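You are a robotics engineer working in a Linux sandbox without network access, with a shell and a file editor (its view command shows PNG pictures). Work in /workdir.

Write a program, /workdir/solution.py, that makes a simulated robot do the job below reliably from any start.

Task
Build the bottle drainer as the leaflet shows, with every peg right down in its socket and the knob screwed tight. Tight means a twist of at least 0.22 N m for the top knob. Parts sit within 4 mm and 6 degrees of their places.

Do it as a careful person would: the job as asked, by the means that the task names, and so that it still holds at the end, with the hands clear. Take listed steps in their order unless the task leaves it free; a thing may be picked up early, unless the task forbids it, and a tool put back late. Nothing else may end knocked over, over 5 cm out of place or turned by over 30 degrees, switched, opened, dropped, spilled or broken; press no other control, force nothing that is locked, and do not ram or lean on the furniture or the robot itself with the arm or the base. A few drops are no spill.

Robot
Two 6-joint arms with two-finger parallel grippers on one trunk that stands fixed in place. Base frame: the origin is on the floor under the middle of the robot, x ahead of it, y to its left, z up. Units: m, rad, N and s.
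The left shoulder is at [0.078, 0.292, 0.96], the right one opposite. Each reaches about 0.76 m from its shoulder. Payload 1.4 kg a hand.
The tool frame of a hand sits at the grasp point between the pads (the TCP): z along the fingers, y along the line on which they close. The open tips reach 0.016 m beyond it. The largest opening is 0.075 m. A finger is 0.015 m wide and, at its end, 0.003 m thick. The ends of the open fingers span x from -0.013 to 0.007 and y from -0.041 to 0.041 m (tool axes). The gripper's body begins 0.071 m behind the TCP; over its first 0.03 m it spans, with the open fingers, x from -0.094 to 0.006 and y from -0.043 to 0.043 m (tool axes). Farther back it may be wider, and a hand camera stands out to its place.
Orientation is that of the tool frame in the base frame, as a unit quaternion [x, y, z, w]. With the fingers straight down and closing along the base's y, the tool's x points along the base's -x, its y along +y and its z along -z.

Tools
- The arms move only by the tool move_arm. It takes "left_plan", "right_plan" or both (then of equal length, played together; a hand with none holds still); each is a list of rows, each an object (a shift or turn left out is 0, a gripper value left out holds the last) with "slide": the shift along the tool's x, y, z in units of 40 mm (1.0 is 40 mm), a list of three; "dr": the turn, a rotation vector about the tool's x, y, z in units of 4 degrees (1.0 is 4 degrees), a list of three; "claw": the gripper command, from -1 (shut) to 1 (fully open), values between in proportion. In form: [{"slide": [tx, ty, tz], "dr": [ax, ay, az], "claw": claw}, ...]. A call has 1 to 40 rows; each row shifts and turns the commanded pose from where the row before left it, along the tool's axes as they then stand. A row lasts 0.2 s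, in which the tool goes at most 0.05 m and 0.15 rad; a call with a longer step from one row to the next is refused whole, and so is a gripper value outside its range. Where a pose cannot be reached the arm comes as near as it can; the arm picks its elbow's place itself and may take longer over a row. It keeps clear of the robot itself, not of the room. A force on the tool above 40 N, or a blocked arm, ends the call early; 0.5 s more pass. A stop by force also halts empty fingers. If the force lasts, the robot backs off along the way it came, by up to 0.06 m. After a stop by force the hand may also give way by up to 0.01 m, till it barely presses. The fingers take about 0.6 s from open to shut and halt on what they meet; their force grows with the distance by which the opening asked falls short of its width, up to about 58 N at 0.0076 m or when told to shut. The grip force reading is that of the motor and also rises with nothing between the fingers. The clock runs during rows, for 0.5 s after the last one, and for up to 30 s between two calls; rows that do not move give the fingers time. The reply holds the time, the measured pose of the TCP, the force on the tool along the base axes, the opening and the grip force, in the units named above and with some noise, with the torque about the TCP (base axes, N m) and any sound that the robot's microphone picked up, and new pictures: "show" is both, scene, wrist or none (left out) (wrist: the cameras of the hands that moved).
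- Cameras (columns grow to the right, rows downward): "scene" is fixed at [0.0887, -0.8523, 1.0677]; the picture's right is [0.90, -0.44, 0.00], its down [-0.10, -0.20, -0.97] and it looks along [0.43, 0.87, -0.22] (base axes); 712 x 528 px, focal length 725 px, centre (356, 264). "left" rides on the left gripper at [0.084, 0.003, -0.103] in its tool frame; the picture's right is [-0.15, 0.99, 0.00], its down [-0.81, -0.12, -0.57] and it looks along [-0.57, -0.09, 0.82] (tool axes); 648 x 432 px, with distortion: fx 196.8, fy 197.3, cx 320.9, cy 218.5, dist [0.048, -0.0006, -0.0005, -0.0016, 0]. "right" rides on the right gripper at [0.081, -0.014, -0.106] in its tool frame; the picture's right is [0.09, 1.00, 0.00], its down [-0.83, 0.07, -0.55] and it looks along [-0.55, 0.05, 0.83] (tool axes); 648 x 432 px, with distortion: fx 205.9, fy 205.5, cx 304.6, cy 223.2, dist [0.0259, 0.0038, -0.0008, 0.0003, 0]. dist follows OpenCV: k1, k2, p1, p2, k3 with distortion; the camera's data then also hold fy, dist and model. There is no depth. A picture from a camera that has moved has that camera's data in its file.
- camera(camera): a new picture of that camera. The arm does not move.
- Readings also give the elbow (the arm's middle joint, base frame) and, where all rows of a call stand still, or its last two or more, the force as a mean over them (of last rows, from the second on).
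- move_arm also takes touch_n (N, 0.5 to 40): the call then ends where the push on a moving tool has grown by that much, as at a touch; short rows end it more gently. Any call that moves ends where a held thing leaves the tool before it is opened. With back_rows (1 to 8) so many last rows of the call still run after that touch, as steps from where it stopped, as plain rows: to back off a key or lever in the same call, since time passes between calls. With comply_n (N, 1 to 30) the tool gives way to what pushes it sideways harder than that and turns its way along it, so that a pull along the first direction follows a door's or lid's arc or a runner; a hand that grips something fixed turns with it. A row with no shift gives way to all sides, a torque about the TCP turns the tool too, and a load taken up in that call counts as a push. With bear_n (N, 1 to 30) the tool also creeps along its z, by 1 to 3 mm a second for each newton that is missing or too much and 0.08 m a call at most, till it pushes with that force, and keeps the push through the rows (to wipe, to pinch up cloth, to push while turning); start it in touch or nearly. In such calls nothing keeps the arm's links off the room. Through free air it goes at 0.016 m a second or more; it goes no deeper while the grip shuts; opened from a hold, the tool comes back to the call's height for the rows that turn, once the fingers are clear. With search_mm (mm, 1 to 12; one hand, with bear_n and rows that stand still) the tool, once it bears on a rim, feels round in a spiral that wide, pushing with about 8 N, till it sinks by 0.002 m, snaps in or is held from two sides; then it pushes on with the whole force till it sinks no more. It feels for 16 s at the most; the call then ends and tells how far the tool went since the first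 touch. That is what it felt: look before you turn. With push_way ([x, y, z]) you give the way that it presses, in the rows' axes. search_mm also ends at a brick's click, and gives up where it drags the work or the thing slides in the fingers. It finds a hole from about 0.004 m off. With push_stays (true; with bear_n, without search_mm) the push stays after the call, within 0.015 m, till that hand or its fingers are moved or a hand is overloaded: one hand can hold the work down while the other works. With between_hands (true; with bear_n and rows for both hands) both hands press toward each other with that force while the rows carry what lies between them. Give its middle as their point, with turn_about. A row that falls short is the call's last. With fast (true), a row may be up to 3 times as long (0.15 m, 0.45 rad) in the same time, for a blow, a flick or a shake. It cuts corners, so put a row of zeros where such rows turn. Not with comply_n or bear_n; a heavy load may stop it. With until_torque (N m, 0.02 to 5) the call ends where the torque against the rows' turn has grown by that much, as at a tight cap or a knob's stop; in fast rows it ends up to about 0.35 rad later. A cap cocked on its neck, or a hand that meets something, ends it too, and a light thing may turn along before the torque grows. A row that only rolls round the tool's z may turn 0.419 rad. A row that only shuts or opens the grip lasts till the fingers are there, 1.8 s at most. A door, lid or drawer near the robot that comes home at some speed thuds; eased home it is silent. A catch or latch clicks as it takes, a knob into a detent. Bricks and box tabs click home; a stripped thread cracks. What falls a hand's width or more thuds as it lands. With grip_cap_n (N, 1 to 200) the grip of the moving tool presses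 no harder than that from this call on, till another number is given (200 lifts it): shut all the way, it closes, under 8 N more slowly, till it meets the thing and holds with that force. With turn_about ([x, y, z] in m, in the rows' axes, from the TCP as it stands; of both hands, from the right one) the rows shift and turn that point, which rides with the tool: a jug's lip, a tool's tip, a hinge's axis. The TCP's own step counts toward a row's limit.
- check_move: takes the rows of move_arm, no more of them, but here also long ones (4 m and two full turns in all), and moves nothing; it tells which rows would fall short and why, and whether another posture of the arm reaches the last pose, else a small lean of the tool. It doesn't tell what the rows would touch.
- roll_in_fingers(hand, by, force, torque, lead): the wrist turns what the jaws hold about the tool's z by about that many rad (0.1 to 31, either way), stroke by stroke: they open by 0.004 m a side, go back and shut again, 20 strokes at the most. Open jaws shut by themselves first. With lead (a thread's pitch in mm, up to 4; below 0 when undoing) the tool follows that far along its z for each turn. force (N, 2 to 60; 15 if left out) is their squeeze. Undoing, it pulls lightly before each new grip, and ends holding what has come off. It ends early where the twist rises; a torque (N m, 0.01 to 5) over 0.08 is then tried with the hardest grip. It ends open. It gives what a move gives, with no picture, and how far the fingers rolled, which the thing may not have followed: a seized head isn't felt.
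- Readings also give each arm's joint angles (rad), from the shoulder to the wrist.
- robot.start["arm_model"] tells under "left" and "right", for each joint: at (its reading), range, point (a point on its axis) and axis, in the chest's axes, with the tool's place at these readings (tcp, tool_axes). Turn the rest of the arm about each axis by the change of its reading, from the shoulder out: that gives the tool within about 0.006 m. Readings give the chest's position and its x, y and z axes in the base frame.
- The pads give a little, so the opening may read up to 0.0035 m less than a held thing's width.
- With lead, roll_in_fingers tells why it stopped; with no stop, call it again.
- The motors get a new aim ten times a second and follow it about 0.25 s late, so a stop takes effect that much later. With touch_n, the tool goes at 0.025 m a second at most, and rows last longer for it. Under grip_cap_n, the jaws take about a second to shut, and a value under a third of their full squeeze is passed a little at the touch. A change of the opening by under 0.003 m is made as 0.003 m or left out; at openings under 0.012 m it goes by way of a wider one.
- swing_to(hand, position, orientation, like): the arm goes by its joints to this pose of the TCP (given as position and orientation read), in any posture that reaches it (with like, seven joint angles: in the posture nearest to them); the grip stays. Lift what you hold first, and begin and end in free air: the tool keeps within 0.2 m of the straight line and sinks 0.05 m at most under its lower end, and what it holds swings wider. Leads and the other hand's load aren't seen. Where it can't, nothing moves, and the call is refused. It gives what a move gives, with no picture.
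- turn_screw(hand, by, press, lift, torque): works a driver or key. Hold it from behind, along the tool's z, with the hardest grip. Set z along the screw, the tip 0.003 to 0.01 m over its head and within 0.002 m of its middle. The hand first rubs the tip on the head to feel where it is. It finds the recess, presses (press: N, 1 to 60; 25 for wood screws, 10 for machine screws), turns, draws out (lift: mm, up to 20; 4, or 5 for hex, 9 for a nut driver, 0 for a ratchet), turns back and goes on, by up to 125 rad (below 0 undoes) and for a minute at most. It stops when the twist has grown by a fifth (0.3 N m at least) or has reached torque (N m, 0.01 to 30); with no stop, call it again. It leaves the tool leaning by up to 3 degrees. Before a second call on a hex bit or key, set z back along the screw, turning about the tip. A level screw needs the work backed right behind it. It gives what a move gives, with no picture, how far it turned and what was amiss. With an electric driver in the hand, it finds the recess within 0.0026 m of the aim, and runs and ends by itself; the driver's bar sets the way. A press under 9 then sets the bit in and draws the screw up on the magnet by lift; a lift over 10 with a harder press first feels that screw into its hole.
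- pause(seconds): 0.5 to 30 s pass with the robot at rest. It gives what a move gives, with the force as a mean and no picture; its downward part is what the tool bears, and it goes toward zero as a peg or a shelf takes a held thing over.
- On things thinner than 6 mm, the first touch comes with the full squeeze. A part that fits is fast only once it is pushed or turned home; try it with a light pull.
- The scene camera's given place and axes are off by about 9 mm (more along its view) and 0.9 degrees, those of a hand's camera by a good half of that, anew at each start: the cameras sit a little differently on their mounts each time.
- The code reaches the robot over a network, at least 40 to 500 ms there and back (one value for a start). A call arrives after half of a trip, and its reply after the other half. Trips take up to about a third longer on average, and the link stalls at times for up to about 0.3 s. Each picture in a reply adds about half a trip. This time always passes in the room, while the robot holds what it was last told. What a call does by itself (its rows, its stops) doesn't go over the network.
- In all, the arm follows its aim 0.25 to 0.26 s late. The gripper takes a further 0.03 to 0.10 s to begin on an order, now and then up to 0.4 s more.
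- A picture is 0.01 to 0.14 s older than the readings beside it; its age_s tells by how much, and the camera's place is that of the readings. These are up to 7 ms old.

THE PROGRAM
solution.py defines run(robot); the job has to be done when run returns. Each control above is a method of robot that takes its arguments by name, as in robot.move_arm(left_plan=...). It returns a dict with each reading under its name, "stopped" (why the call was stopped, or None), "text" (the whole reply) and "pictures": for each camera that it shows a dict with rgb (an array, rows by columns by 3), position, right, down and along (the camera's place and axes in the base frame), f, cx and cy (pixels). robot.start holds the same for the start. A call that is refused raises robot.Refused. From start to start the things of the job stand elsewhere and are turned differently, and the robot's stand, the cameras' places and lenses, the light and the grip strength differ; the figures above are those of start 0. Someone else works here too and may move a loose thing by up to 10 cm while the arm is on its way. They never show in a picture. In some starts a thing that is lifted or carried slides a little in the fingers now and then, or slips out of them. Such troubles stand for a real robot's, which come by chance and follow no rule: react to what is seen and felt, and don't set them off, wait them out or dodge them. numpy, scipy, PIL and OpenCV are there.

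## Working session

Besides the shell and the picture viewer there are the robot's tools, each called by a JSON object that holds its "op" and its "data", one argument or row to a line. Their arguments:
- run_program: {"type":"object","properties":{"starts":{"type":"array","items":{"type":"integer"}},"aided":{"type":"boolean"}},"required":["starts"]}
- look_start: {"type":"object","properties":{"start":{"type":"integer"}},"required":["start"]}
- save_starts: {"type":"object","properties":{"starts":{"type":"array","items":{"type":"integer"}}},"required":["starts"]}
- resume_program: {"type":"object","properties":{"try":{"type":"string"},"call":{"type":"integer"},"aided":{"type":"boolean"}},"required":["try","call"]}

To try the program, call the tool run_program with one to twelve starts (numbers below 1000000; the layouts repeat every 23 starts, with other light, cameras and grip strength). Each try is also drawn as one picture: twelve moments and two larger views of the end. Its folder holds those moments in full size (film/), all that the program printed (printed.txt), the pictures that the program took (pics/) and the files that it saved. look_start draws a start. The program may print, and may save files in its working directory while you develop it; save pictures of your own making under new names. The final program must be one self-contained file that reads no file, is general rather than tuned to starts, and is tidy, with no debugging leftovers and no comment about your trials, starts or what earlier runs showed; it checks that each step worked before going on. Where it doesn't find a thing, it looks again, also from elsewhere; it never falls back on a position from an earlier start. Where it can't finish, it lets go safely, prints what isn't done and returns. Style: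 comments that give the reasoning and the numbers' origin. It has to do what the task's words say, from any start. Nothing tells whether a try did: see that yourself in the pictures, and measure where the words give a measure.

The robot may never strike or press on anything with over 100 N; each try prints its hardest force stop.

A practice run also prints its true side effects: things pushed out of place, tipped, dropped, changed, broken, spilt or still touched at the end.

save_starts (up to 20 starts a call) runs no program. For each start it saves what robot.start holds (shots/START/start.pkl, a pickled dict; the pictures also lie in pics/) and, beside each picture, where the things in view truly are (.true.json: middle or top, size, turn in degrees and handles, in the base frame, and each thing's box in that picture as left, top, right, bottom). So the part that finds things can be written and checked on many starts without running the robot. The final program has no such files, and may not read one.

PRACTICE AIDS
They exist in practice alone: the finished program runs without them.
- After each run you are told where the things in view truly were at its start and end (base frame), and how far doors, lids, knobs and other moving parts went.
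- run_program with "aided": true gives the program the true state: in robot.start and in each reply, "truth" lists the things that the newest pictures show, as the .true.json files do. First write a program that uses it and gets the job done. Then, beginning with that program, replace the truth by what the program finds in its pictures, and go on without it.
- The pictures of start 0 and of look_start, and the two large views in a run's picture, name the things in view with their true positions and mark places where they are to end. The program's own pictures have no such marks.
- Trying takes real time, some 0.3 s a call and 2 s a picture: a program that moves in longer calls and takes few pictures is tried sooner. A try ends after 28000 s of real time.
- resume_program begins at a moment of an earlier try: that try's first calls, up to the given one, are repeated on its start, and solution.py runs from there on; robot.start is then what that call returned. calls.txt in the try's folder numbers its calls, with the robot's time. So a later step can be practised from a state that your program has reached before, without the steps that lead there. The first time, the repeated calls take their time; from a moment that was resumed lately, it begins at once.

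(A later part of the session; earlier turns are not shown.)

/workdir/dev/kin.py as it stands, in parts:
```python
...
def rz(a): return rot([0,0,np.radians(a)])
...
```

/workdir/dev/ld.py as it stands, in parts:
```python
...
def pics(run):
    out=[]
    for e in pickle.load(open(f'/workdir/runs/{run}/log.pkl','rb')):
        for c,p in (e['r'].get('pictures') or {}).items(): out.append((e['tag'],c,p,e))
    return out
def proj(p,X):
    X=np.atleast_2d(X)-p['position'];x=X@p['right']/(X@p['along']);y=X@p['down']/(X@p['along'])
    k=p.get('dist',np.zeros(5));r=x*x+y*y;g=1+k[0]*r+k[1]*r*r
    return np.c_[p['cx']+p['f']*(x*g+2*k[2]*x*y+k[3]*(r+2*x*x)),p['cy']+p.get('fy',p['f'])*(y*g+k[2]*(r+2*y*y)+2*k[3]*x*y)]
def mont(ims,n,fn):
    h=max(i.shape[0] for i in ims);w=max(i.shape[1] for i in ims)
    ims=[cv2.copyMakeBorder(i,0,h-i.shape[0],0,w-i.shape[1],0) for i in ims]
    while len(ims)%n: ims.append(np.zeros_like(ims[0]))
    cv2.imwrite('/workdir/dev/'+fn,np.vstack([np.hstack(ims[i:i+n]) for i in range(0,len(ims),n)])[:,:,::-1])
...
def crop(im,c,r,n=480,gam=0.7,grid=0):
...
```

View /workdir/dev/a.jpg

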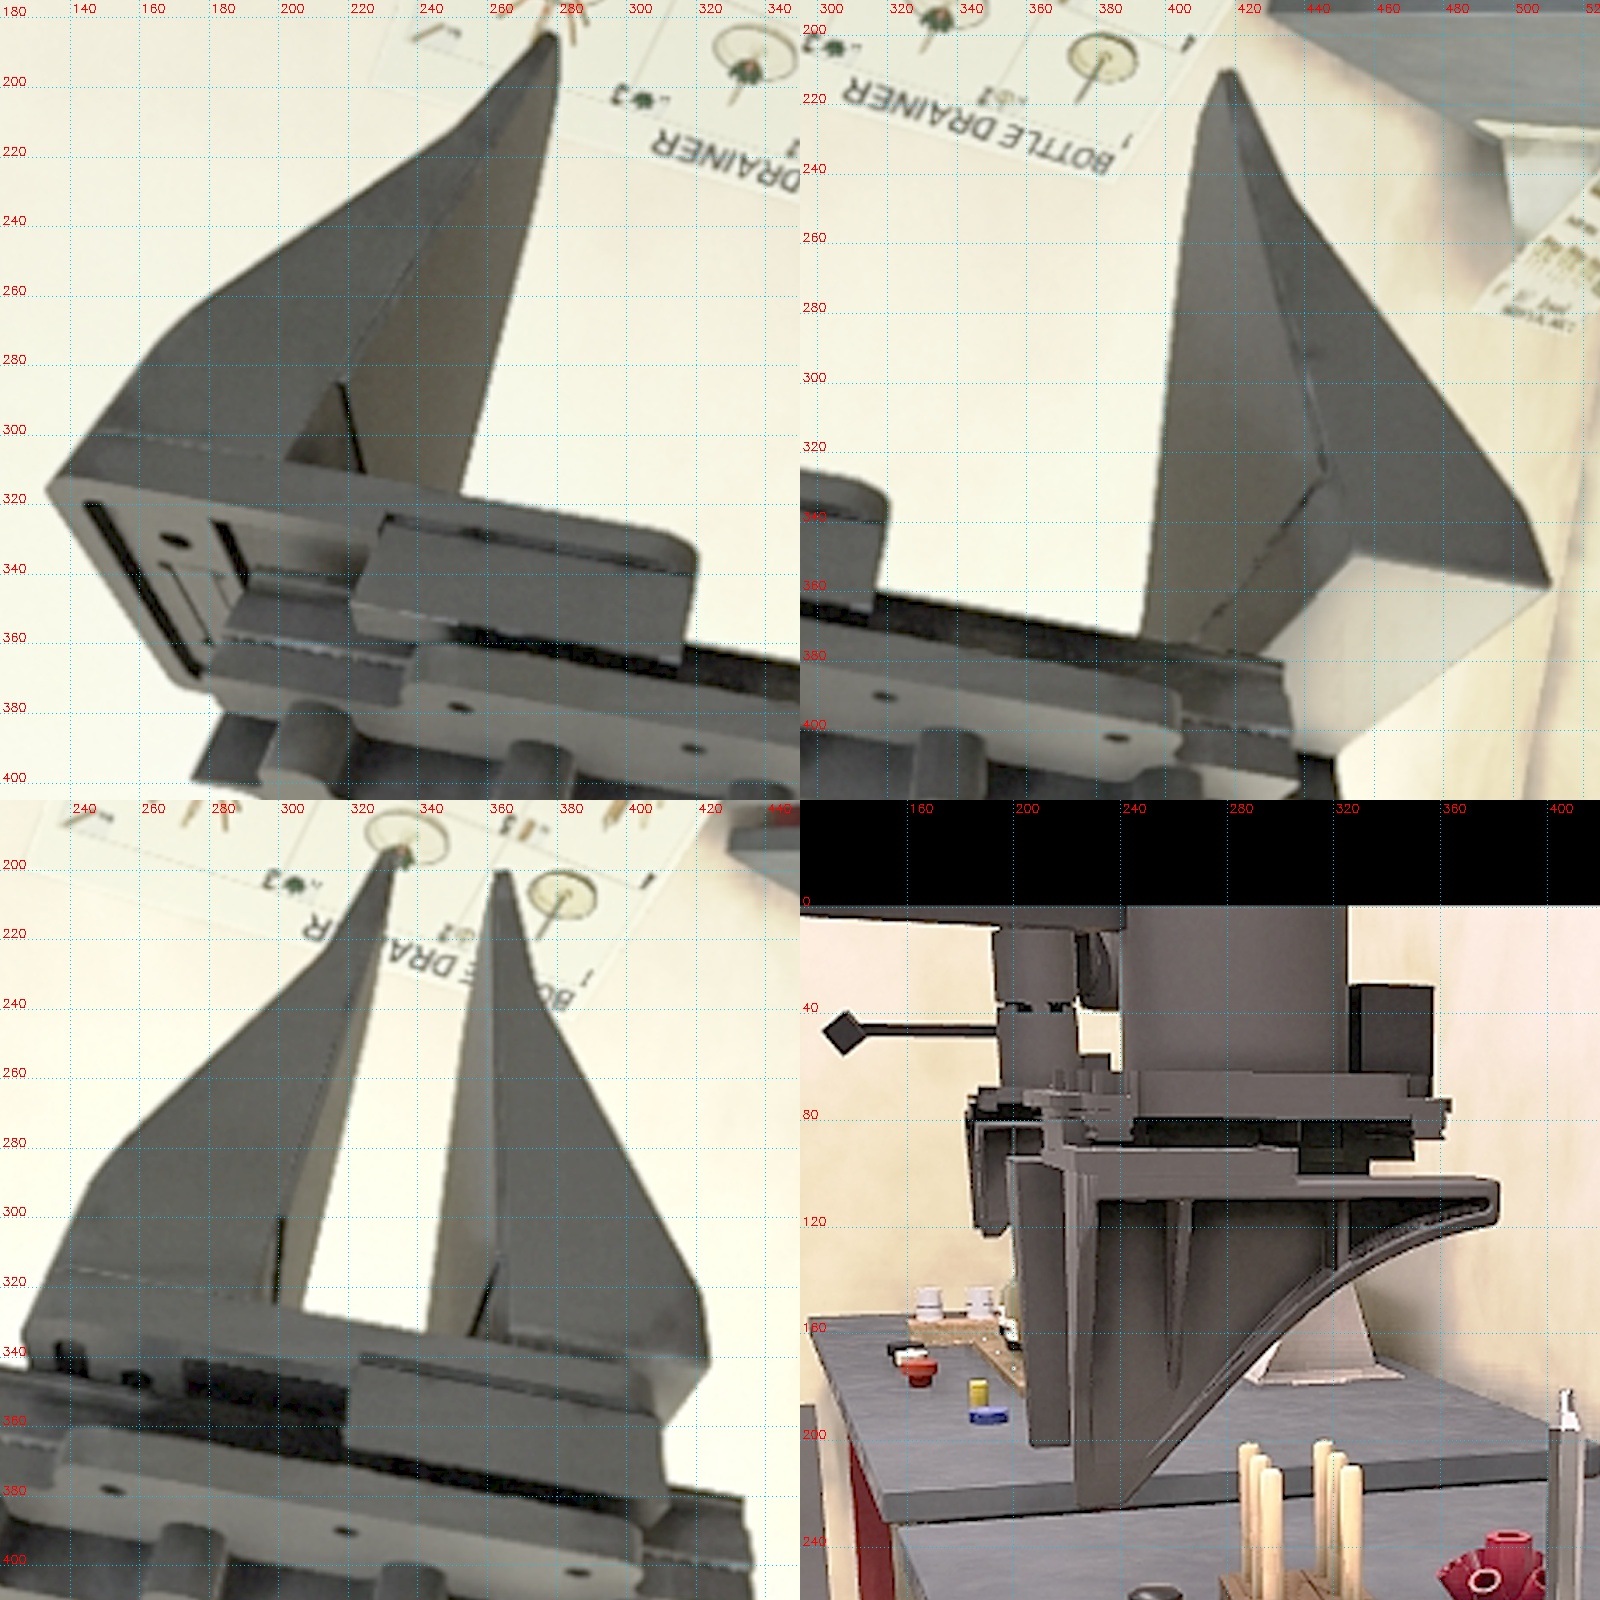

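```bash
mkdir -p /workdir/src && cd /workdir/src && cat > 10_geom.py <<'E'
import itertools

import cv2
import numpy as np
from scipy.spatial import ConvexHull

MM = 0.001
DEG = np.pi / 180
EX, EY, EZ = np.eye(3)


# ---------------------------------------------------------------- geometry

def norm(v):
    return np.linalg.norm(v, axis=-1)


def unit(v):
    v = np.asarray(v, float)
    return v / np.maximum(norm(v), 1e-12)[..., None]


def rot(v):
    """Rotation matrix of a rotation vector."""
    return cv2.Rodrigues(np.array(v, float))[0]


def rotvec(R):
    """Rotation vector of a rotation matrix (OpenCV's own rounds tiny turns to zero)."""
    v = np.array([R[2, 1] - R[1, 2], R[0, 2] - R[2, 0], R[1, 0] - R[0, 1]]) / 2
    sine, cosine = norm(v), (np.trace(R[:3, :3]) - 1) / 2
    if cosine < -0.99:
        return cv2.Rodrigues(np.array(R[:3, :3]))[0].ravel()
    return v if sine < 1e-9 else v * np.arctan2(sine, cosine) / sine


def swing(a, b):
    """The smallest rotation that takes direction a to direction b."""
    c = np.cross(a, b)
    return rot(unit(c) * np.arctan2(norm(c), np.dot(a, b)))


def pose(R=np.eye(3), p=(0, 0, 0)):
    T = np.eye(4)
    T[:3, :3], T[:3, 3] = R, p
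    return T


def shift(p):
    return pose(p=p)


def turn(v):
    return pose(rot(v))


def nudge(v):
    """Pose from a shift and a rotation vector."""
    return pose(rot(v[3:6]), v[:3])


def zoom(s):
    return np.diag([s, s, s, 1.0])


inv = np.linalg.inv


def apply(T, X):
    return np.asarray(X) @ T[:3, :3].T + T[:3, 3]


def wrap(angle, period):
    return (angle + period / 2) % period - period / 2
E
cat > 20_shape.py <<'E'


# ---------------------------------------------------------------- shapes

class Shape:
    """A rigid body: convex solids (they hide and collide) and points along the edges it shows."""

    PLANES = 14     # a twelve-sided prism with its two ends

    def __init__(self, spacing=2.5 * MM):
        self.spacing = spacing
        self.planes = np.zeros((0, self.PLANES, 4))
        self.bounds = np.zeros((0, 4))      # a ball round each solid
        self.creases = np.zeros((0, 13))    # point, tangent, two face normals, tag
        self.flanks = np.zeros((0, 10))     # centre, axis, radius, slope, side, tag

    def solid(self, corners):
        corners = np.asarray(corners, float)
        faces = ConvexHull(corners).equations
        faces = faces[[i for i, f in enumerate(faces) if not np.any(norm(faces[:i] - f) < 1e-6)]]
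        self.planes = np.concatenate([self.planes, np.resize(faces, (1, self.PLANES, 4))])
        middle = corners.mean(0)
        self.bounds = np.vstack([self.bounds, [*middle, norm(corners - middle).max()]])

    def rod(self, r, z0, z1, T=np.eye(4), sides=12, r1=None):
        ring = self.ring(sides)
        self.solid(apply(T, np.vstack([r * ring + z0 * EZ, (r1 or r) * ring + z1 * EZ])))

    def box(self, low, high, T=np.eye(4)):
        self.solid(apply(T, list(itertools.product(*zip(low, high)))))

    @staticmethod
    def ring(n, phase=0.0):
        a = 2 * np.pi * (np.arange(n) + phase) / n
        return np.c_[np.cos(a), np.sin(a), np.zeros(n)]

    def steps(self, length):
        n = max(1, int(round(length / self.spacing)))
        return (np.arange(n)[:, None] + 0.5) / n

    def add(self, T, X, t, n1, n2, tag):
        vectors = [np.broadcast_to(v, X.shape) @ T[:3, :3].T for v in (t, n1, n2)]
        rows = np.hstack([apply(T, X), *vectors, np.full((len(X), 1), tag)])
        self.creases = np.vstack([self.creases, rows])

    def line(self, a, b, n1, n2, T=np.eye(4), tag=0):
        a, b = np.asarray(a, float), np.asarray(b, float)
        self.add(T, a + self.steps(norm(b - a)) * (b - a), unit(b - a), n1, n2, tag)

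    def lathe(self, profile, T=np.eye(4), sides=0, tag=0):
        """Edges of a turned (or many-sided) body; the (r, z) profile has the body on its left."""
        profile = np.asarray(profile, float)
        along = np.diff(profile, axis=0)
        normals = unit(np.c_[along[:, 1], -along[:, 0]])
        corner, face = self.ring(sides or 1), self.ring(sides or 1, 0.5)

        def lift(rz, radial):
            return rz[0] * radial + rz[1] * EZ

        for p, n1, n2 in zip(profile[1:], normals, normals[1:]):
            for k in range(sides):
                self.line(lift(p, corner[k - 1]), lift(p, corner[k]),
                          lift(n1, face[k - 1]), lift(n2, face[k - 1]), T, tag)
            if not sides:
                u = self.ring(min(150, max(12, len(self.steps(2 * np.pi * p[0])))))
                self.add(T, lift(p, u), np.cross(EZ, u), lift(n1, u), lift(n2, u), tag)
        for a, b, n in zip(profile, profile[1:], normals):
            if n[0] < 0.3:
                continue
            for k in range(sides):
                self.line(lift(a, corner[k]), lift(b, corner[k]),
                          lift(n, face[k - 1]), lift(n, face[k]), T, tag)
            if not sides:
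                rows = [[*apply(T, z * EZ), *T[:3, 2], r, n[1] / n[0], side, tag]
                        for side in (-1, 1) for r, z in a + self.steps(norm(b - a)) * (b - a)]
                self.flanks = np.vstack([self.flanks, rows])

    def edges(self, eye):
        """Points, tangents, outward directions, tags, and which of them face an eye at this place."""
        X, t, n1, n2 = (self.creases[:, i:i + 3] for i in (0, 3, 6, 9))
        to_eye = unit(eye - X)
        facing = np.maximum((n1 * to_eye).sum(1), (n2 * to_eye).sum(1)) > 0.08
        c, axis = self.flanks[:, :3], self.flanks[:, 3:6]
        r, slope, side = (self.flanks[:, i:i + 1] for i in (6, 7, 8))
        height = ((eye - c) * axis).sum(1, keepdims=True)
        radial = eye - c - height * axis
        cosine = (r - slope * height) / np.maximum(norm(radial), 1e-9)[:, None]
        sine = np.sqrt(np.maximum(1 - cosine ** 2, 0))
        u = unit(cosine * radial + side * sine * np.cross(axis, radial))
        return (np.vstack([X, c + r * u]), np.vstack([t, unit(axis - slope * u)]),
                np.vstack([n1 + n2, u]), np.r_[self.creases[:, 12], self.flanks[:, 9]],
                np.r_[facing, np.abs(cosine[:, 0]) < 0.97])

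    def placed(self, T, grow=0.0):
        """Planes and bounding balls of the solids at pose T (which may hold a scale)."""
        s = norm(T[:3, 0])
        planes = self.planes @ inv(T) * s - [0, 0, 0, grow]
        return planes, np.c_[apply(T, self.bounds[:, :3]), self.bounds[:, 3] * s + 2 * max(grow, 0)]


def merge(solids):
    solids = list(solids) or [Shape().placed(np.eye(4))]
    return np.concatenate([s[0] for s in solids]), np.concatenate([s[1] for s in solids])


def hidden(X, solids):
    """Which points have a solid between them and the origin."""
    planes, bounds = solids
    near = np.clip(X @ bounds[:, :3].T / (X * X).sum(1)[:, None], 0, 1)
    i, k = np.nonzero(norm(near[..., None] * X[:, None] - bounds[:, :3]) < bounds[:, 3])
    rate = np.einsum('npj,nj->np', planes[k, :, :3], X[i]) + 1e-12
    cross = -planes[k, :, 3] / rate
    enter = np.where(rate < 0, cross, 0).max(1, initial=0)
    leave = np.where(rate > 0, cross, 1).min(1, initial=1)
    out = np.zeros(len(X), bool)
    out[i[enter < leave]] = True
    return out
E
cat > 40_view.py <<'E'


# ---------------------------------------------------------------- fitting shapes to pictures

def sample(image, px):
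    flat = px.reshape(len(px), -1, 2).astype(np.float32)
    out = cv2.remap(image, flat, None, cv2.INTER_LINEAR, borderMode=cv2.BORDER_REPLICATE)
    return out.reshape(px.shape[:-1] + image.shape[2:])


class View:
    """A picture freed of lens distortion, with its colour gradients and its camera's pose T."""

    def __init__(self, picture):
        rgb = np.ascontiguousarray(picture['rgb'], np.uint8)
        self.size = np.array(rgb.shape[1::-1])
        self.f, self.centre = picture['f'], np.array([picture['cx'], picture['cy']])
        ideal = np.array([[self.f, 0, self.centre[0]], [0, self.f, self.centre[1]], [0, 0, 1]])
        lens = ideal.copy()
        lens[1, 1] = picture.get('fy', self.f)
        source = cv2.initUndistortRectifyMap(lens, np.array(picture.get('dist', np.zeros(5)), float),
                                             None, ideal, tuple(self.size), cv2.CV_32FC2)[0]
        self.rgb = cv2.remap(rgb, source, None, cv2.INTER_CUBIC, borderMode=cv2.BORDER_REPLICATE)
        self.valid = np.all((source > 2) & (source < self.size - 3), axis=2)
        self.smooth = cv2.GaussianBlur(self.rgb.astype(np.float32), (0, 0), 0.6)
        self.gx = cv2.Scharr(self.smooth, -1, 1, 0) / 32
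        self.gy = cv2.Scharr(self.smooth, -1, 0, 1) / 32
        self.grain = max(0.8, float(np.percentile(norm(self.gx[::3, ::3]), 45)))
        self.read = pose(unit([picture[k] for k in ('right', 'down', 'along')]).T, picture['position'])
        self.T = self.read
        self.blockers = merge([])       # solids, in the camera's axes, that hide what is behind them

    def project(self, X):
        return self.centre + self.f * X[..., :2] / np.maximum(X[..., 2:], 1e-3)

    def pixel(self, X):
        return self.project(apply(inv(self.T), X))

    def ray(self, px):
        xy = (np.asarray(px, float) - self.centre) / self.f
        return np.concatenate([xy, np.ones(xy.shape[:-1] + (1,))], axis=-1)

    def at_height(self, px, z):
        d = self.ray(px) @ self.T[:3, :3].T
        return self.T[:3, 3] + d * (z - self.T[2, 3]) / np.minimum(d[..., 2:], -1e-3)

    def inside(self, px):
        ok = np.all((px > 2) & (px < self.size - 3), axis=-1)
        at = np.where(ok[..., None], px, 0).astype(int)
        return ok & self.valid[at[..., 1], at[..., 0]]


class Outline:
    """The visible edge points of a shape at pose T in a camera's axes."""

    def __init__(self, view, shape, T, others=()):
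        self.view = view
        X, t, out, tag, facing = shape.edges(inv(T)[:3, 3])
        Xc = apply(T, X)
        px = view.project(Xc)
        step = view.project(Xc + shape.spacing * t @ T[:3, :3].T) - px
        keep = np.flatnonzero(facing & (Xc[:, 2] > 0.02) & view.inside(px))
        self.whole = np.minimum(norm(step[facing]) / 3, 1).sum()
        # Its own solids are shrunk, or they would hide the points that lie on them.
        keep = keep[~hidden(Xc[keep], merge([shape.placed(T, -0.4 * MM), view.blockers, *others]))]
        self.index, self.X, self.px, self.tag = keep, X[keep], px[keep], tag[keep]
        normal = unit(step[keep] @ [[0, 1], [-1, 0]])
        outward = view.project(Xc[keep] + MM * out[keep] @ T[:3, :3].T) - self.px
        self.normal = normal * np.where((normal * outward).sum(1) < 0, -1, 1)[:, None]
        # Points less than three pixels apart share their blur and count for less.
        self.weight = np.minimum(norm(step[keep]) / 3, 1)

    def search(self, reach):
        """Finds the picture's edges across each point: their offsets and how clear they are."""
        offsets = np.arange(-reach - 1, reach + 1.1, 0.5)
        self.offsets = self.clarity = np.zeros((len(self.X), len(offsets) - 2))
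        if not len(self.X):
            return
        at = self.px[:, None] + offsets[:, None] * self.normal[:, None]
        gx, gy = sample(self.view.gx, at), sample(self.view.gy, at)
        nx, ny = self.normal.T[:, :, None, None]
        slope = gx * nx + gy * ny
        across, along = norm(slope), norm(gx * ny - gy * nx)[:, 1:-1]
        a, b, c = across[:, :-2], across[:, 1:-1], across[:, 2:]
        peak = (b > a) & (b >= c)
        peak &= (self.tag != DARK)[:, None] | (slope.sum(2)[:, 1:-1] > 0)
        self.offsets = offsets[1:-1] + 0.25 * peak * (c - a) / np.maximum(2 * b - a - c, 1e-6)
        self.clarity = peak * b ** 2 / (b ** 2 + 4 * along ** 2 + (2.5 * self.view.grain) ** 2)
        # A weak ripple beside a strong edge is that edge's halo or shadow.
        strongest = cv2.dilate(b, np.ones((1, 11), np.uint8))
        self.clarity *= np.minimum(1, 2 * b / (strongest + 1e-6))

    def across(self, T):
        """How far each point has moved along its normal, in pixels, when the shape is at T."""
        return ((self.view.project(apply(T, self.X)) - self.px) * self.normal).sum(1)

    def match(self, T, spread):
        """For each point the miss to its likeliest edge, and the trust in that edge."""
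        miss = self.offsets - self.across(T)[:, None]
        trust = self.clarity * np.exp(-0.5 * (miss / spread) ** 2)
        best = np.arange(len(miss)), trust.argmax(1)
        return miss[best], trust[best]


class Fit:
    """Moves shapes until their edges lie on those of the pictures (robust Gauss-Newton).

    links: (view, shape) pairs; place(x): each link's pose in its camera's axes; sigma: how far each
    number of x may be from zero; reaches: the search widths in pixels, from coarse to fine.
    """

    NOISE = 0.6     # pixels; wider than the scatter of an edge, since neighbours err together

    def __init__(self, links, place, sigma, reaches=(6, 3, 2), start=None):
        sigma = np.asarray(sigma, float)
        x = np.zeros(len(sigma)) if start is None else np.array(start, float)
        for reach in reaches:
            poses = place(x)
            solids = [shape.placed(T, 0.5 * MM) for (_, shape), T in zip(links, poses)]
            lines = []
            for i, (view, shape) in enumerate(links):
                others = [s for k, s in enumerate(solids) if k != i and links[k][0] is view]
                lines.append(Outline(view, shape, poses[i], others))
                lines[-1].search(reach)
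            J = np.array([np.concatenate([o.across(T) for o, T in zip(lines, place(x + 1e-5 * e))])
                          for e in np.eye(len(x))]).T / 1e-5
            weight = np.concatenate([o.weight for o in lines])
            for spread in np.array([0.6, 0.5, 0.4, 0.35, 0.35]) * reach:
                found = [o.match(T, spread) for o, T in zip(lines, place(x))]
                miss, trust = (np.concatenate(v) for v in zip(*found))
                JW = J.T * weight * trust / max(self.NOISE, 0.5 * spread) ** 2
                self.information = JW @ J
                self.covariance = inv(self.information + np.diag(sigma ** -2))
                x = x + self.covariance @ (JW @ miss - x / sigma ** 2)
        self.x, self.lines, self.poses = x, lines, place(x)
        self.trust = [o.match(T, 0.8)[1] for o, T in zip(lines, self.poses)]
        self.seen = np.array([o.weight.sum() for o in lines])
        self.hits = np.array([o.weight @ t for o, t in zip(lines, self.trust)])
        self.support = self.hits / np.maximum(self.seen, 4)
        self.score = self.hits.sum() / max(self.seen.sum(), 4)
E
cd ../dev; cat > models0.py <<'E'
import sys
for f in ('10_geom','20_shape','40_view'): exec(open(f'/workdir/src/{f}.py').read())
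from ld import *
import json
DARK=1
class FS(Shape):
    # fixed sample counts, replayed from the first build
    def __init__(s,memo,sp=2.5*MM): super().__init__(sp); s.memo=memo; s.k=0
    def steps(s,l):
        if s.k>=len(s.memo): s.memo.append(super().steps(l))
        s.k+=1; return s.memo[s.k-1]
def hub(P,memo,phase):
    s=FS(memo);g=lambda k:P[k]*MM
    s.lathe([(0,0),(g('dr'),0),(g('dr'),g('dh')),(0,g('dh'))]);s.rod(g('dr'),0,g('dh'))
    H=turn(EZ*P['hexph']*DEG)
    s.lathe([(g('cr'),g('dh')),(g('cr'),g('h')),(g('br'),g('h')),(g('br'),0)],H,sides=6);s.rod(g('cr'),0,g('h'),H,6)
    for k in range(6):
        T=turn(EZ*(phase+60*k)*DEG)@pose(rot(EY*P['tilt']*DEG),(g('mr'),0,g('mz')))
        s.lathe([(g('so'),-0.036),(g('so'),0),(g('si'),0),(g('sb'),-g('ch')),(g('sb'),-0.03)][:4],T);s.rod(g('so'),-0.038,0,T)
    return s
HUB=dict(dr=35,dh=3,cr=15,h=55,br=9,tilt=38,mr=42,mz=35,so=10.3,si=8.3,sb=6.8,ch=2,hexph=0)
def dish(P,memo):
    s=FS(memo);g=lambda k:P[k]*MM
    s.lathe([(g('ro')-.004,g('rz0')),(g('ro'),g('rz0')),(g('ro'),g('rz')),(g('ri'),g('rz')),(g('ri')-.008,g('rz')-0.02)]);s.rod(0.098,0,0.012)
    H=turn(EZ*P['hexph']*DEG)
    s.lathe([(g('pr'),0.035),(g('pr'),g('pz')),(g('tr'),g('tz'))],H,sides=6);s.rod(g('pr'),0,g('pz'),H,6)
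    s.lathe([(g('sr'),g('tz')+.001),(g('sr'),g('sz')),(0,g('sz'))]);s.rod(g('sr'),g('pz'),g('sz'))
    return s
DISH=dict(ro=116,ri=111,rz=35,rz0=32,pr=8.6,pz=185,tr=4.5,tz=193,sr=3,sz=203,hexph=0)
def peg(P,memo):
    s=FS(memo);g=lambda k:P[k]*MM
    s.lathe([(0,-g('h')),(g('r')-g('cr'),-g('h')),(g('r'),-g('h')+g('cz'))]);s.lathe([(g('r'),-g('h')+g('cz')),(g('r'),g('h')-g('cz'))]);s.lathe([(g('r'),g('h')-g('cz')),(g('r')-g('cr'),g('h')),(0,g('h'))]);s.rod(g('r'),-g('h')+g('cz'),g('h')-g('cz'))
    return s
PEG=dict(r=6.5,h=57.5,cr=2,cz=3)
def spacer(P,memo):
    s=FS(memo);g=lambda k:P[k]*MM
    s.lathe([(g('ri'),0),(g('r'),0),(g('r'),g('h')),(g('ri'),g('h')),(g('ri'),0)]);s.rod(g('r'),0,g('h'));return s
SPACER=dict(r=16,ri=9.5,h=55)
def truth(s):
    th={}
    for c in ['scene','left','right']:
        for t in json.load(open(f'/workdir/shots/{s}/pics/000_{c}.true.json'))['things']: th[(t['name'],tuple(t['centre']))]=t
    return list(th.values())
def tpose(t,sc):
    z=t['centre'][2]-(0 if 'peg' in t['name'] else t['size'][2]/2)
    return pose(rot(EZ*t['yaw']*DEG),t['centre'][:2]+[z])@zoom(sc)
def draw(view,lines,poses=None,n=640,pad=8,trust=None,box=None):
    pts=[o.px if poses is None else view.project(apply(poses[i],o.X)) for i,o in enumerate(lines)]
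    A=np.vstack(pts if box is None else [pts[i] for i in box])
    if not len(A): A=np.array([[0,0],view.size])
    c=(A.min(0)+A.max(0))/2;r=(A.max(0)-A.min(0)).max()/2+pad
    o=crop(view.rgb,c,r,n)
    for i,P in enumerate(pts):
        for j,p in enumerate(P):
            q=((p-c)*n/2/r+n/2)*8
            cv2.circle(o,(int(q[0]),int(q[1])),10,(0,255,255) if trust is None or trust[i][j]>0.4 else (255,0,255),-1,cv2.LINE_AA,3)
    return o
E
cat > t1.py <<'E'
from models0 import *
ims=[]
for s,name in [(17,'green hub'),(8,'red hub'),(0,'red hub'),(10,'drip dish'),(1,'drip dish'),(20,'wooden spacer')]:
    st=pickle.load(open(f'/workdir/shots/{s}/start.pkl','rb'));v=View(st['pictures']['scene'])
    th=truth(s);sc=[t for t in th if t['name']=='drip dish'][0]['size'][0]/0.232
    t=[t for t in th if t['name']==name][0]
    sh={'green hub':hub(HUB,[],0),'red hub':hub(HUB,[],30),'drip dish':dish(DISH,[]),'wooden spacer':spacer(SPACER,[])}[name]
    T=tpose(t,sc)
    best=max((Fit([(v,sh)],lambda x:[turn([*x[:2],0])@inv(v.T)@T@nudge(x[2:])],[.02,.02,.005,.005,.005,.01,.01,.01],start=[a,b,0,0,0,0,0,0]) for a in np.arange(-.024,.025,.008) for b in np.arange(-.024,.025,.008)),key=lambda f:f.score)
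    print(best.score,best.x.round(4))
    ims.append(draw(v,best.lines,best.poses,trust=best.trust))
mont(ims,3,'a.jpg')
E
time python3 t1.py
```

```text
0.5884242077213695 [-0.0118 -0.0056 -0.0015  0.0072 -0.0055 -0.002   0.0043 -0.0054]
0.5239018628547029 [-0.0221 -0.0094  0.0049 -0.0027 -0.0007  0.007   0.0093  0.0052]
0.5288433554047061 [-0.0157  0.0111 -0.0102 -0.0086 -0.0055 -0.0018 -0.0105 -0.0036]
0.5203461323791803 [ 0.005  -0.0066  0.0003 -0.0034  0.0023  0.0111  0.0014  0.0064]
0.5246173947078462 [ 0.0168 -0.0144  0.0017 -0.0026  0.0056  0.0039 -0.0177 -0.01  ]
0.7714947536873191 [ 0.0072 -0.002   0.0025  0.0015 -0.0006  0.0079  0.0052 -0.    ]
real	0m5.209s
user	0m5.093s
sys	0m0.140s
```

View /workdir/dev/a.jpg

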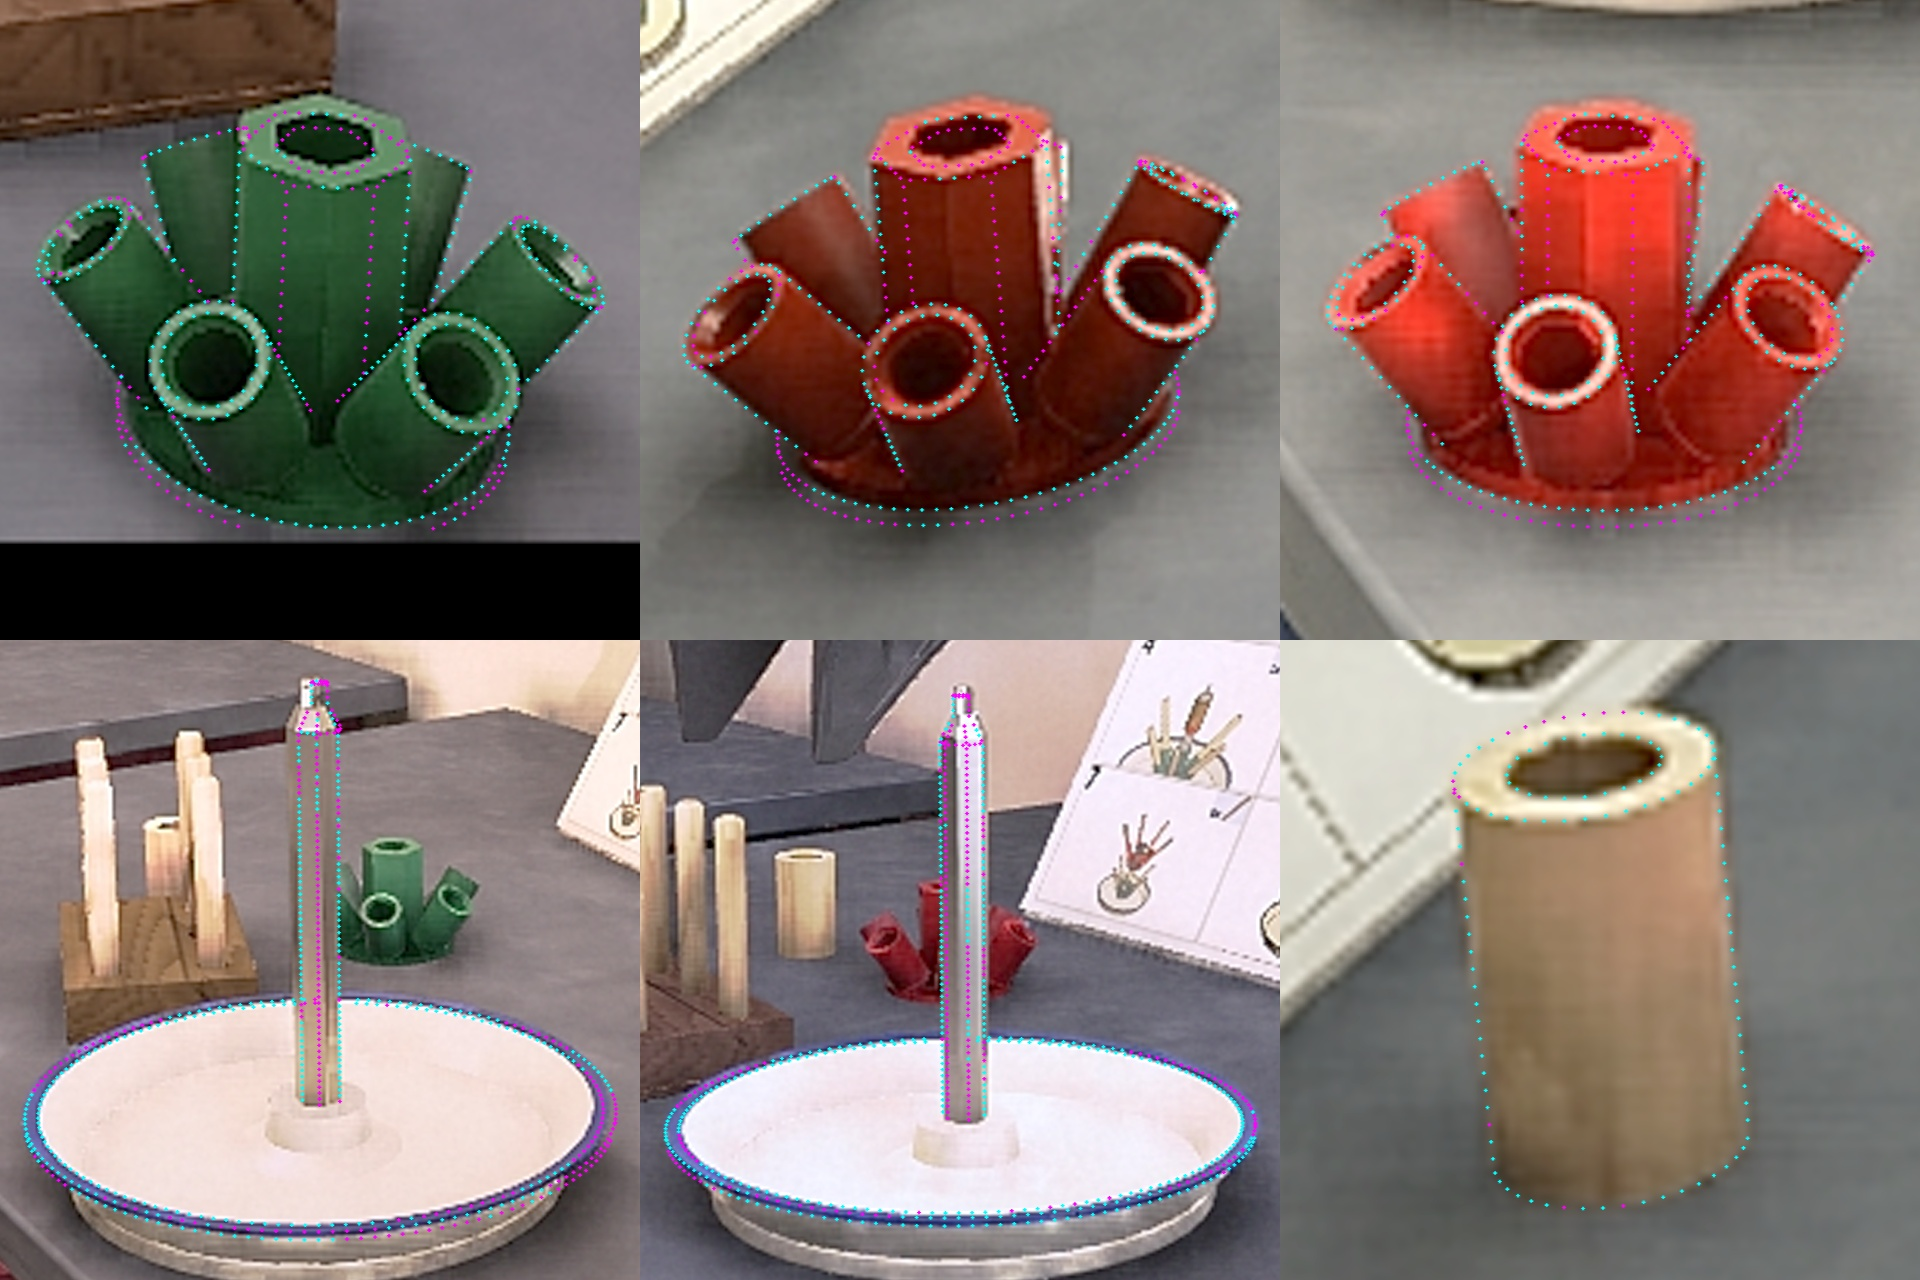

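```bash
cd /workdir/dev; cat >> models0.py <<'E'
from scipy.spatial.transform import Rotation as Rot
def tool(r,h): return pose(Rot.from_quat(r[h+'_orientation']).as_matrix(),r[h+'_position'])
def shapefit(jobs,build,P,free,iters=6,reaches=(3,2),prior=3.0,verbose=True):
    """jobs: dict(links=[(view,key)],place,sigma,x); build(P)->{key:shape}"""
    for it in range(iters):
        S0=build(P);SD=[build({**P,k:P[k]+0.01}) for k in free]
        H=np.eye(len(free))/prior**2;g=np.zeros(len(free));sc=[]
        for j in jobs:
            f=Fit([(v,S0[k]) for v,k in j['links']],j['place'],j['sigma'],reaches,j['x']);j['x']=f.x;j['fit']=f;sc.append(f.score)
            if f.score<0.35: continue
            J=np.array([np.concatenate([o.across(T)-o.across(T0) for o,T,T0 in zip(f.lines,j['place'](f.x+1e-5*e),f.poses)]) for e in np.eye(len(f.x))]).T/1e-5
            K=[]
            for (v,k),o,T in zip(j['links'],f.lines,f.poses):
                eye=inv(T)[:3,3];pp=lambda S:v.project(apply(T,S[k].edges(eye)[0][o.index]))
                p0=pp(S0);K.append(np.array([((pp(S)-p0)*o.normal).sum(1)/0.01 if not (np.array_equal(S[k].creases,S0[k].creases) and np.array_equal(S[k].flanks,S0[k].flanks)) else np.zeros(len(p0)) for S in SD]).T)
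            K=np.vstack(K);m,t=(np.concatenate(v) for v in zip(*[o.match(T,0.4*reaches[-1]) for o,T in zip(f.lines,f.poses)]))
            w=t*np.concatenate([o.weight for o in f.lines])/0.36*j.get('w',1)
            sg=np.array(j['sigma']);A=inv(J.T*w@J+np.diag(sg**-2.));B=K.T*w@J
            H+=K.T*w@K-B@A@B.T;g+=K.T*w@m-B@A@(J.T*w@m-f.x/sg**2)
        d=np.linalg.solve(H,g)
        for k,dd in zip(free,d): P[k]+=dd
        if verbose: print(it,np.mean(sc).round(3),np.abs(d).max().round(3))
    print({k:(round(float(P[k]),2),round(float(s),2)) for k,s in zip(free,np.sqrt(np.diag(inv(H))))})
E
cat > t2.py <<'E'
from models0 import *
t,c,p,e=pics('005_start5')[15];v=View(p);C=inv(tool(e['r'],'right'))@v.T
def bp(px,ax,val):
    d=C[:3,:3]@v.ray(px);return ((C[:3,3]+d*(val-C[ax,3])/d[ax])*1e3).round(1)
for px in [(279,186),(274,185),(250,213),(172,266),(146,298),(133,316),(217,285),(320,332),(316,366),(415,211),(420,211),(436,245),(503,338),(511,358),(446,326)]: print(px,bp(px,0,0.006))
for px in [(280,186),(281,197),(270,248),(252,317),(217,285)]: print(px,bp(px,1,-.0375))
for px in [(415,211),(410,222),(402,280),(393,372),(446,326)]: print(px,bp(px,1,.0375))
E
python3 t2.py
```

```text
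(279, 186) [  6.  -39.2   8.9]
(274, 185) [  6.  -41.7   9. ]
(250, 213) [  6.  -45.4 -14.6]
(172, 266) [  6.  -60.1 -47.9]
(146, 298) [  6.  -60.7 -60.7]
(133, 316) [  6.  -60.6 -66.7]
(217, 285) [  6.  -43.1 -52.1]
(320, 332) [  6.   -7.7 -62.1]
(316, 366) [  6.   -7.3 -71.9]
(415, 211) [ 6.  29.1  8.7]
(420, 211) [ 6.  31.7  9.5]
(436, 245) [  6.   36.  -13.8]
(503, 338) [  6.   51.8 -53.5]
(511, 358) [  6.   52.1 -60. ]
(446, 326) [  6.   32.8 -52.7]
(280, 186) [  9.3 -37.5   4.3]
(281, 197) [  1.6 -37.5   6.3]
(270, 248) [-14.6 -37.5 -13.7]
(252, 317) [-29.5 -37.5 -41.9]
(217, 285) [ 18.8 -37.5 -60.5]
(415, 211) [-11.   37.5  33.1]
(410, 222) [-20.4  37.5  33.7]
(402, 280) [-44.   37.5   5.9]
(393, 372) [-71.3  37.5 -37.6]
(446, 326) [ -2.7  37.5 -47.1]
```

```bash
cd /workdir/dev; cat > t3.py <<'E'
from models0 import *
memo=[]
def fing(P):
    s=FS(memo,1.5*MM)
    for sd in (-1,1):
        p=lambda x,u,z:np.array([x,sd*(37.5+u),z])*MM
        s.line(p(P['xf'],P['u0'],P['zt']),p(P['xf'],P['u1'],P['z1']),EX,sd*EY,tag=DARK)
        s.line(p(P['xf'],P['u1'],P['z1']),p(P['xf'],P['u2'],-42),EX,sd*EY,tag=DARK)
        s.line(p(P['xf'],0.5,P['zt']),p(P['xf'],P['u0']-.5,P['zt']),EX,EZ,tag=DARK)
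        s.line(p(P['xf']-2,0,P['zt']),p(P['xb'],0,P['zt']),-sd*EY,EZ*0.1,tag=DARK)
        s.line(p(P['xb'],0,P['zt']),p(P['xc'],0,-27),-sd*EY,-EX*0.1,tag=DARK)
    return {'f':s}
P=dict(xf=6,u0=2.7,zt=14,u1=6.5,z1=-10,u2=20,xb=-6,xc=-41)
sh=fing(P)['f'];jobs=[]
for s in range(40):
    st=pickle.load(open(f'/workdir/shots/{s}/start.pkl','rb'))
    for h in ('left','right'):
        v=View(st['pictures'][h]);C=inv(v.T)@tool(st,h)
        place=lambda x,C=C:[nudge(x)@C];sg=[.003]*3+[.005]*3
        b=max((Fit([(v,sh)],place,sg,(10,5,2),start=[a,b,0,0,0,0]) for a in(-.004,0,.004) for b in (-.004,0,.004)),key=lambda f:f.score)
        jobs.append(dict(links=[(v,'f')],place=place,sigma=sg,x=b.x))
shapefit(jobs,fing,P,list(P),8,(5,2))
X=np.array([j['x'] for j in jobs]);print(X.mean(0),X.std(0));print(np.sort([j['fit'].score for j in jobs]).round(2))
mont([draw(j['links'][0][0],j['fit'].lines,j['fit'].poses,trust=j['fit'].trust) for j in jobs[:6]],3,'a.jpg')
E
time python3 t3.py
```

```text
0 0.712 3.829
1 0.832 0.567
2 0.835 0.125
3 0.835 0.044
4 0.835 0.022
5 0.835 0.006
6 0.835 0.003
7 0.835 0.002
{'xf': (6.43, 0.34), 'u0': (2.29, 0.04), 'zt': (14.95, 0.34), 'u1': (7.16, 0.05), 'z1': (-12.25, 0.35), 'u2': (19.54, 0.15), 'xb': (-7.02, 0.34), 'xc': (-36.45, 0.4)}
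[-5.76313682e-04  1.06845146e-04 -4.84873532e-05 -1.34982745e-03
 -1.72205314e-03 -9.64309124e-04] [0.00327727 0.0030111  0.00524426 0.00415276 0.00384083 0.00511076]
[0.73 0.73 0.73 0.74 0.75 0.75 0.75 0.75 0.75 0.76 0.76 0.76 0.77 0.77
 0.78 0.78 0.78 0.79 0.79 0.8  0.81 0.81 0.81 0.81 0.81 0.81 0.82 0.82
 0.83 0.83 0.83 0.83 0.83 0.84 0.84 0.84 0.84 0.84 0.84 0.84 0.85 0.85
 0.85 0.85 0.86 0.86 0.86 0.86 0.86 0.87 0.87 0.87 0.87 0.87 0.87 0.87
 0.87 0.87 0.87 0.87 0.87 0.88 0.88 0.88 0.88 0.88 0.88 0.88 0.88 0.88
 0.88 0.88 0.88 0.89 0.89 0.89 0.9  0.9  0.91 0.91]
real	0m12.127s
user	0m11.193s
sys	0m1.400s
```

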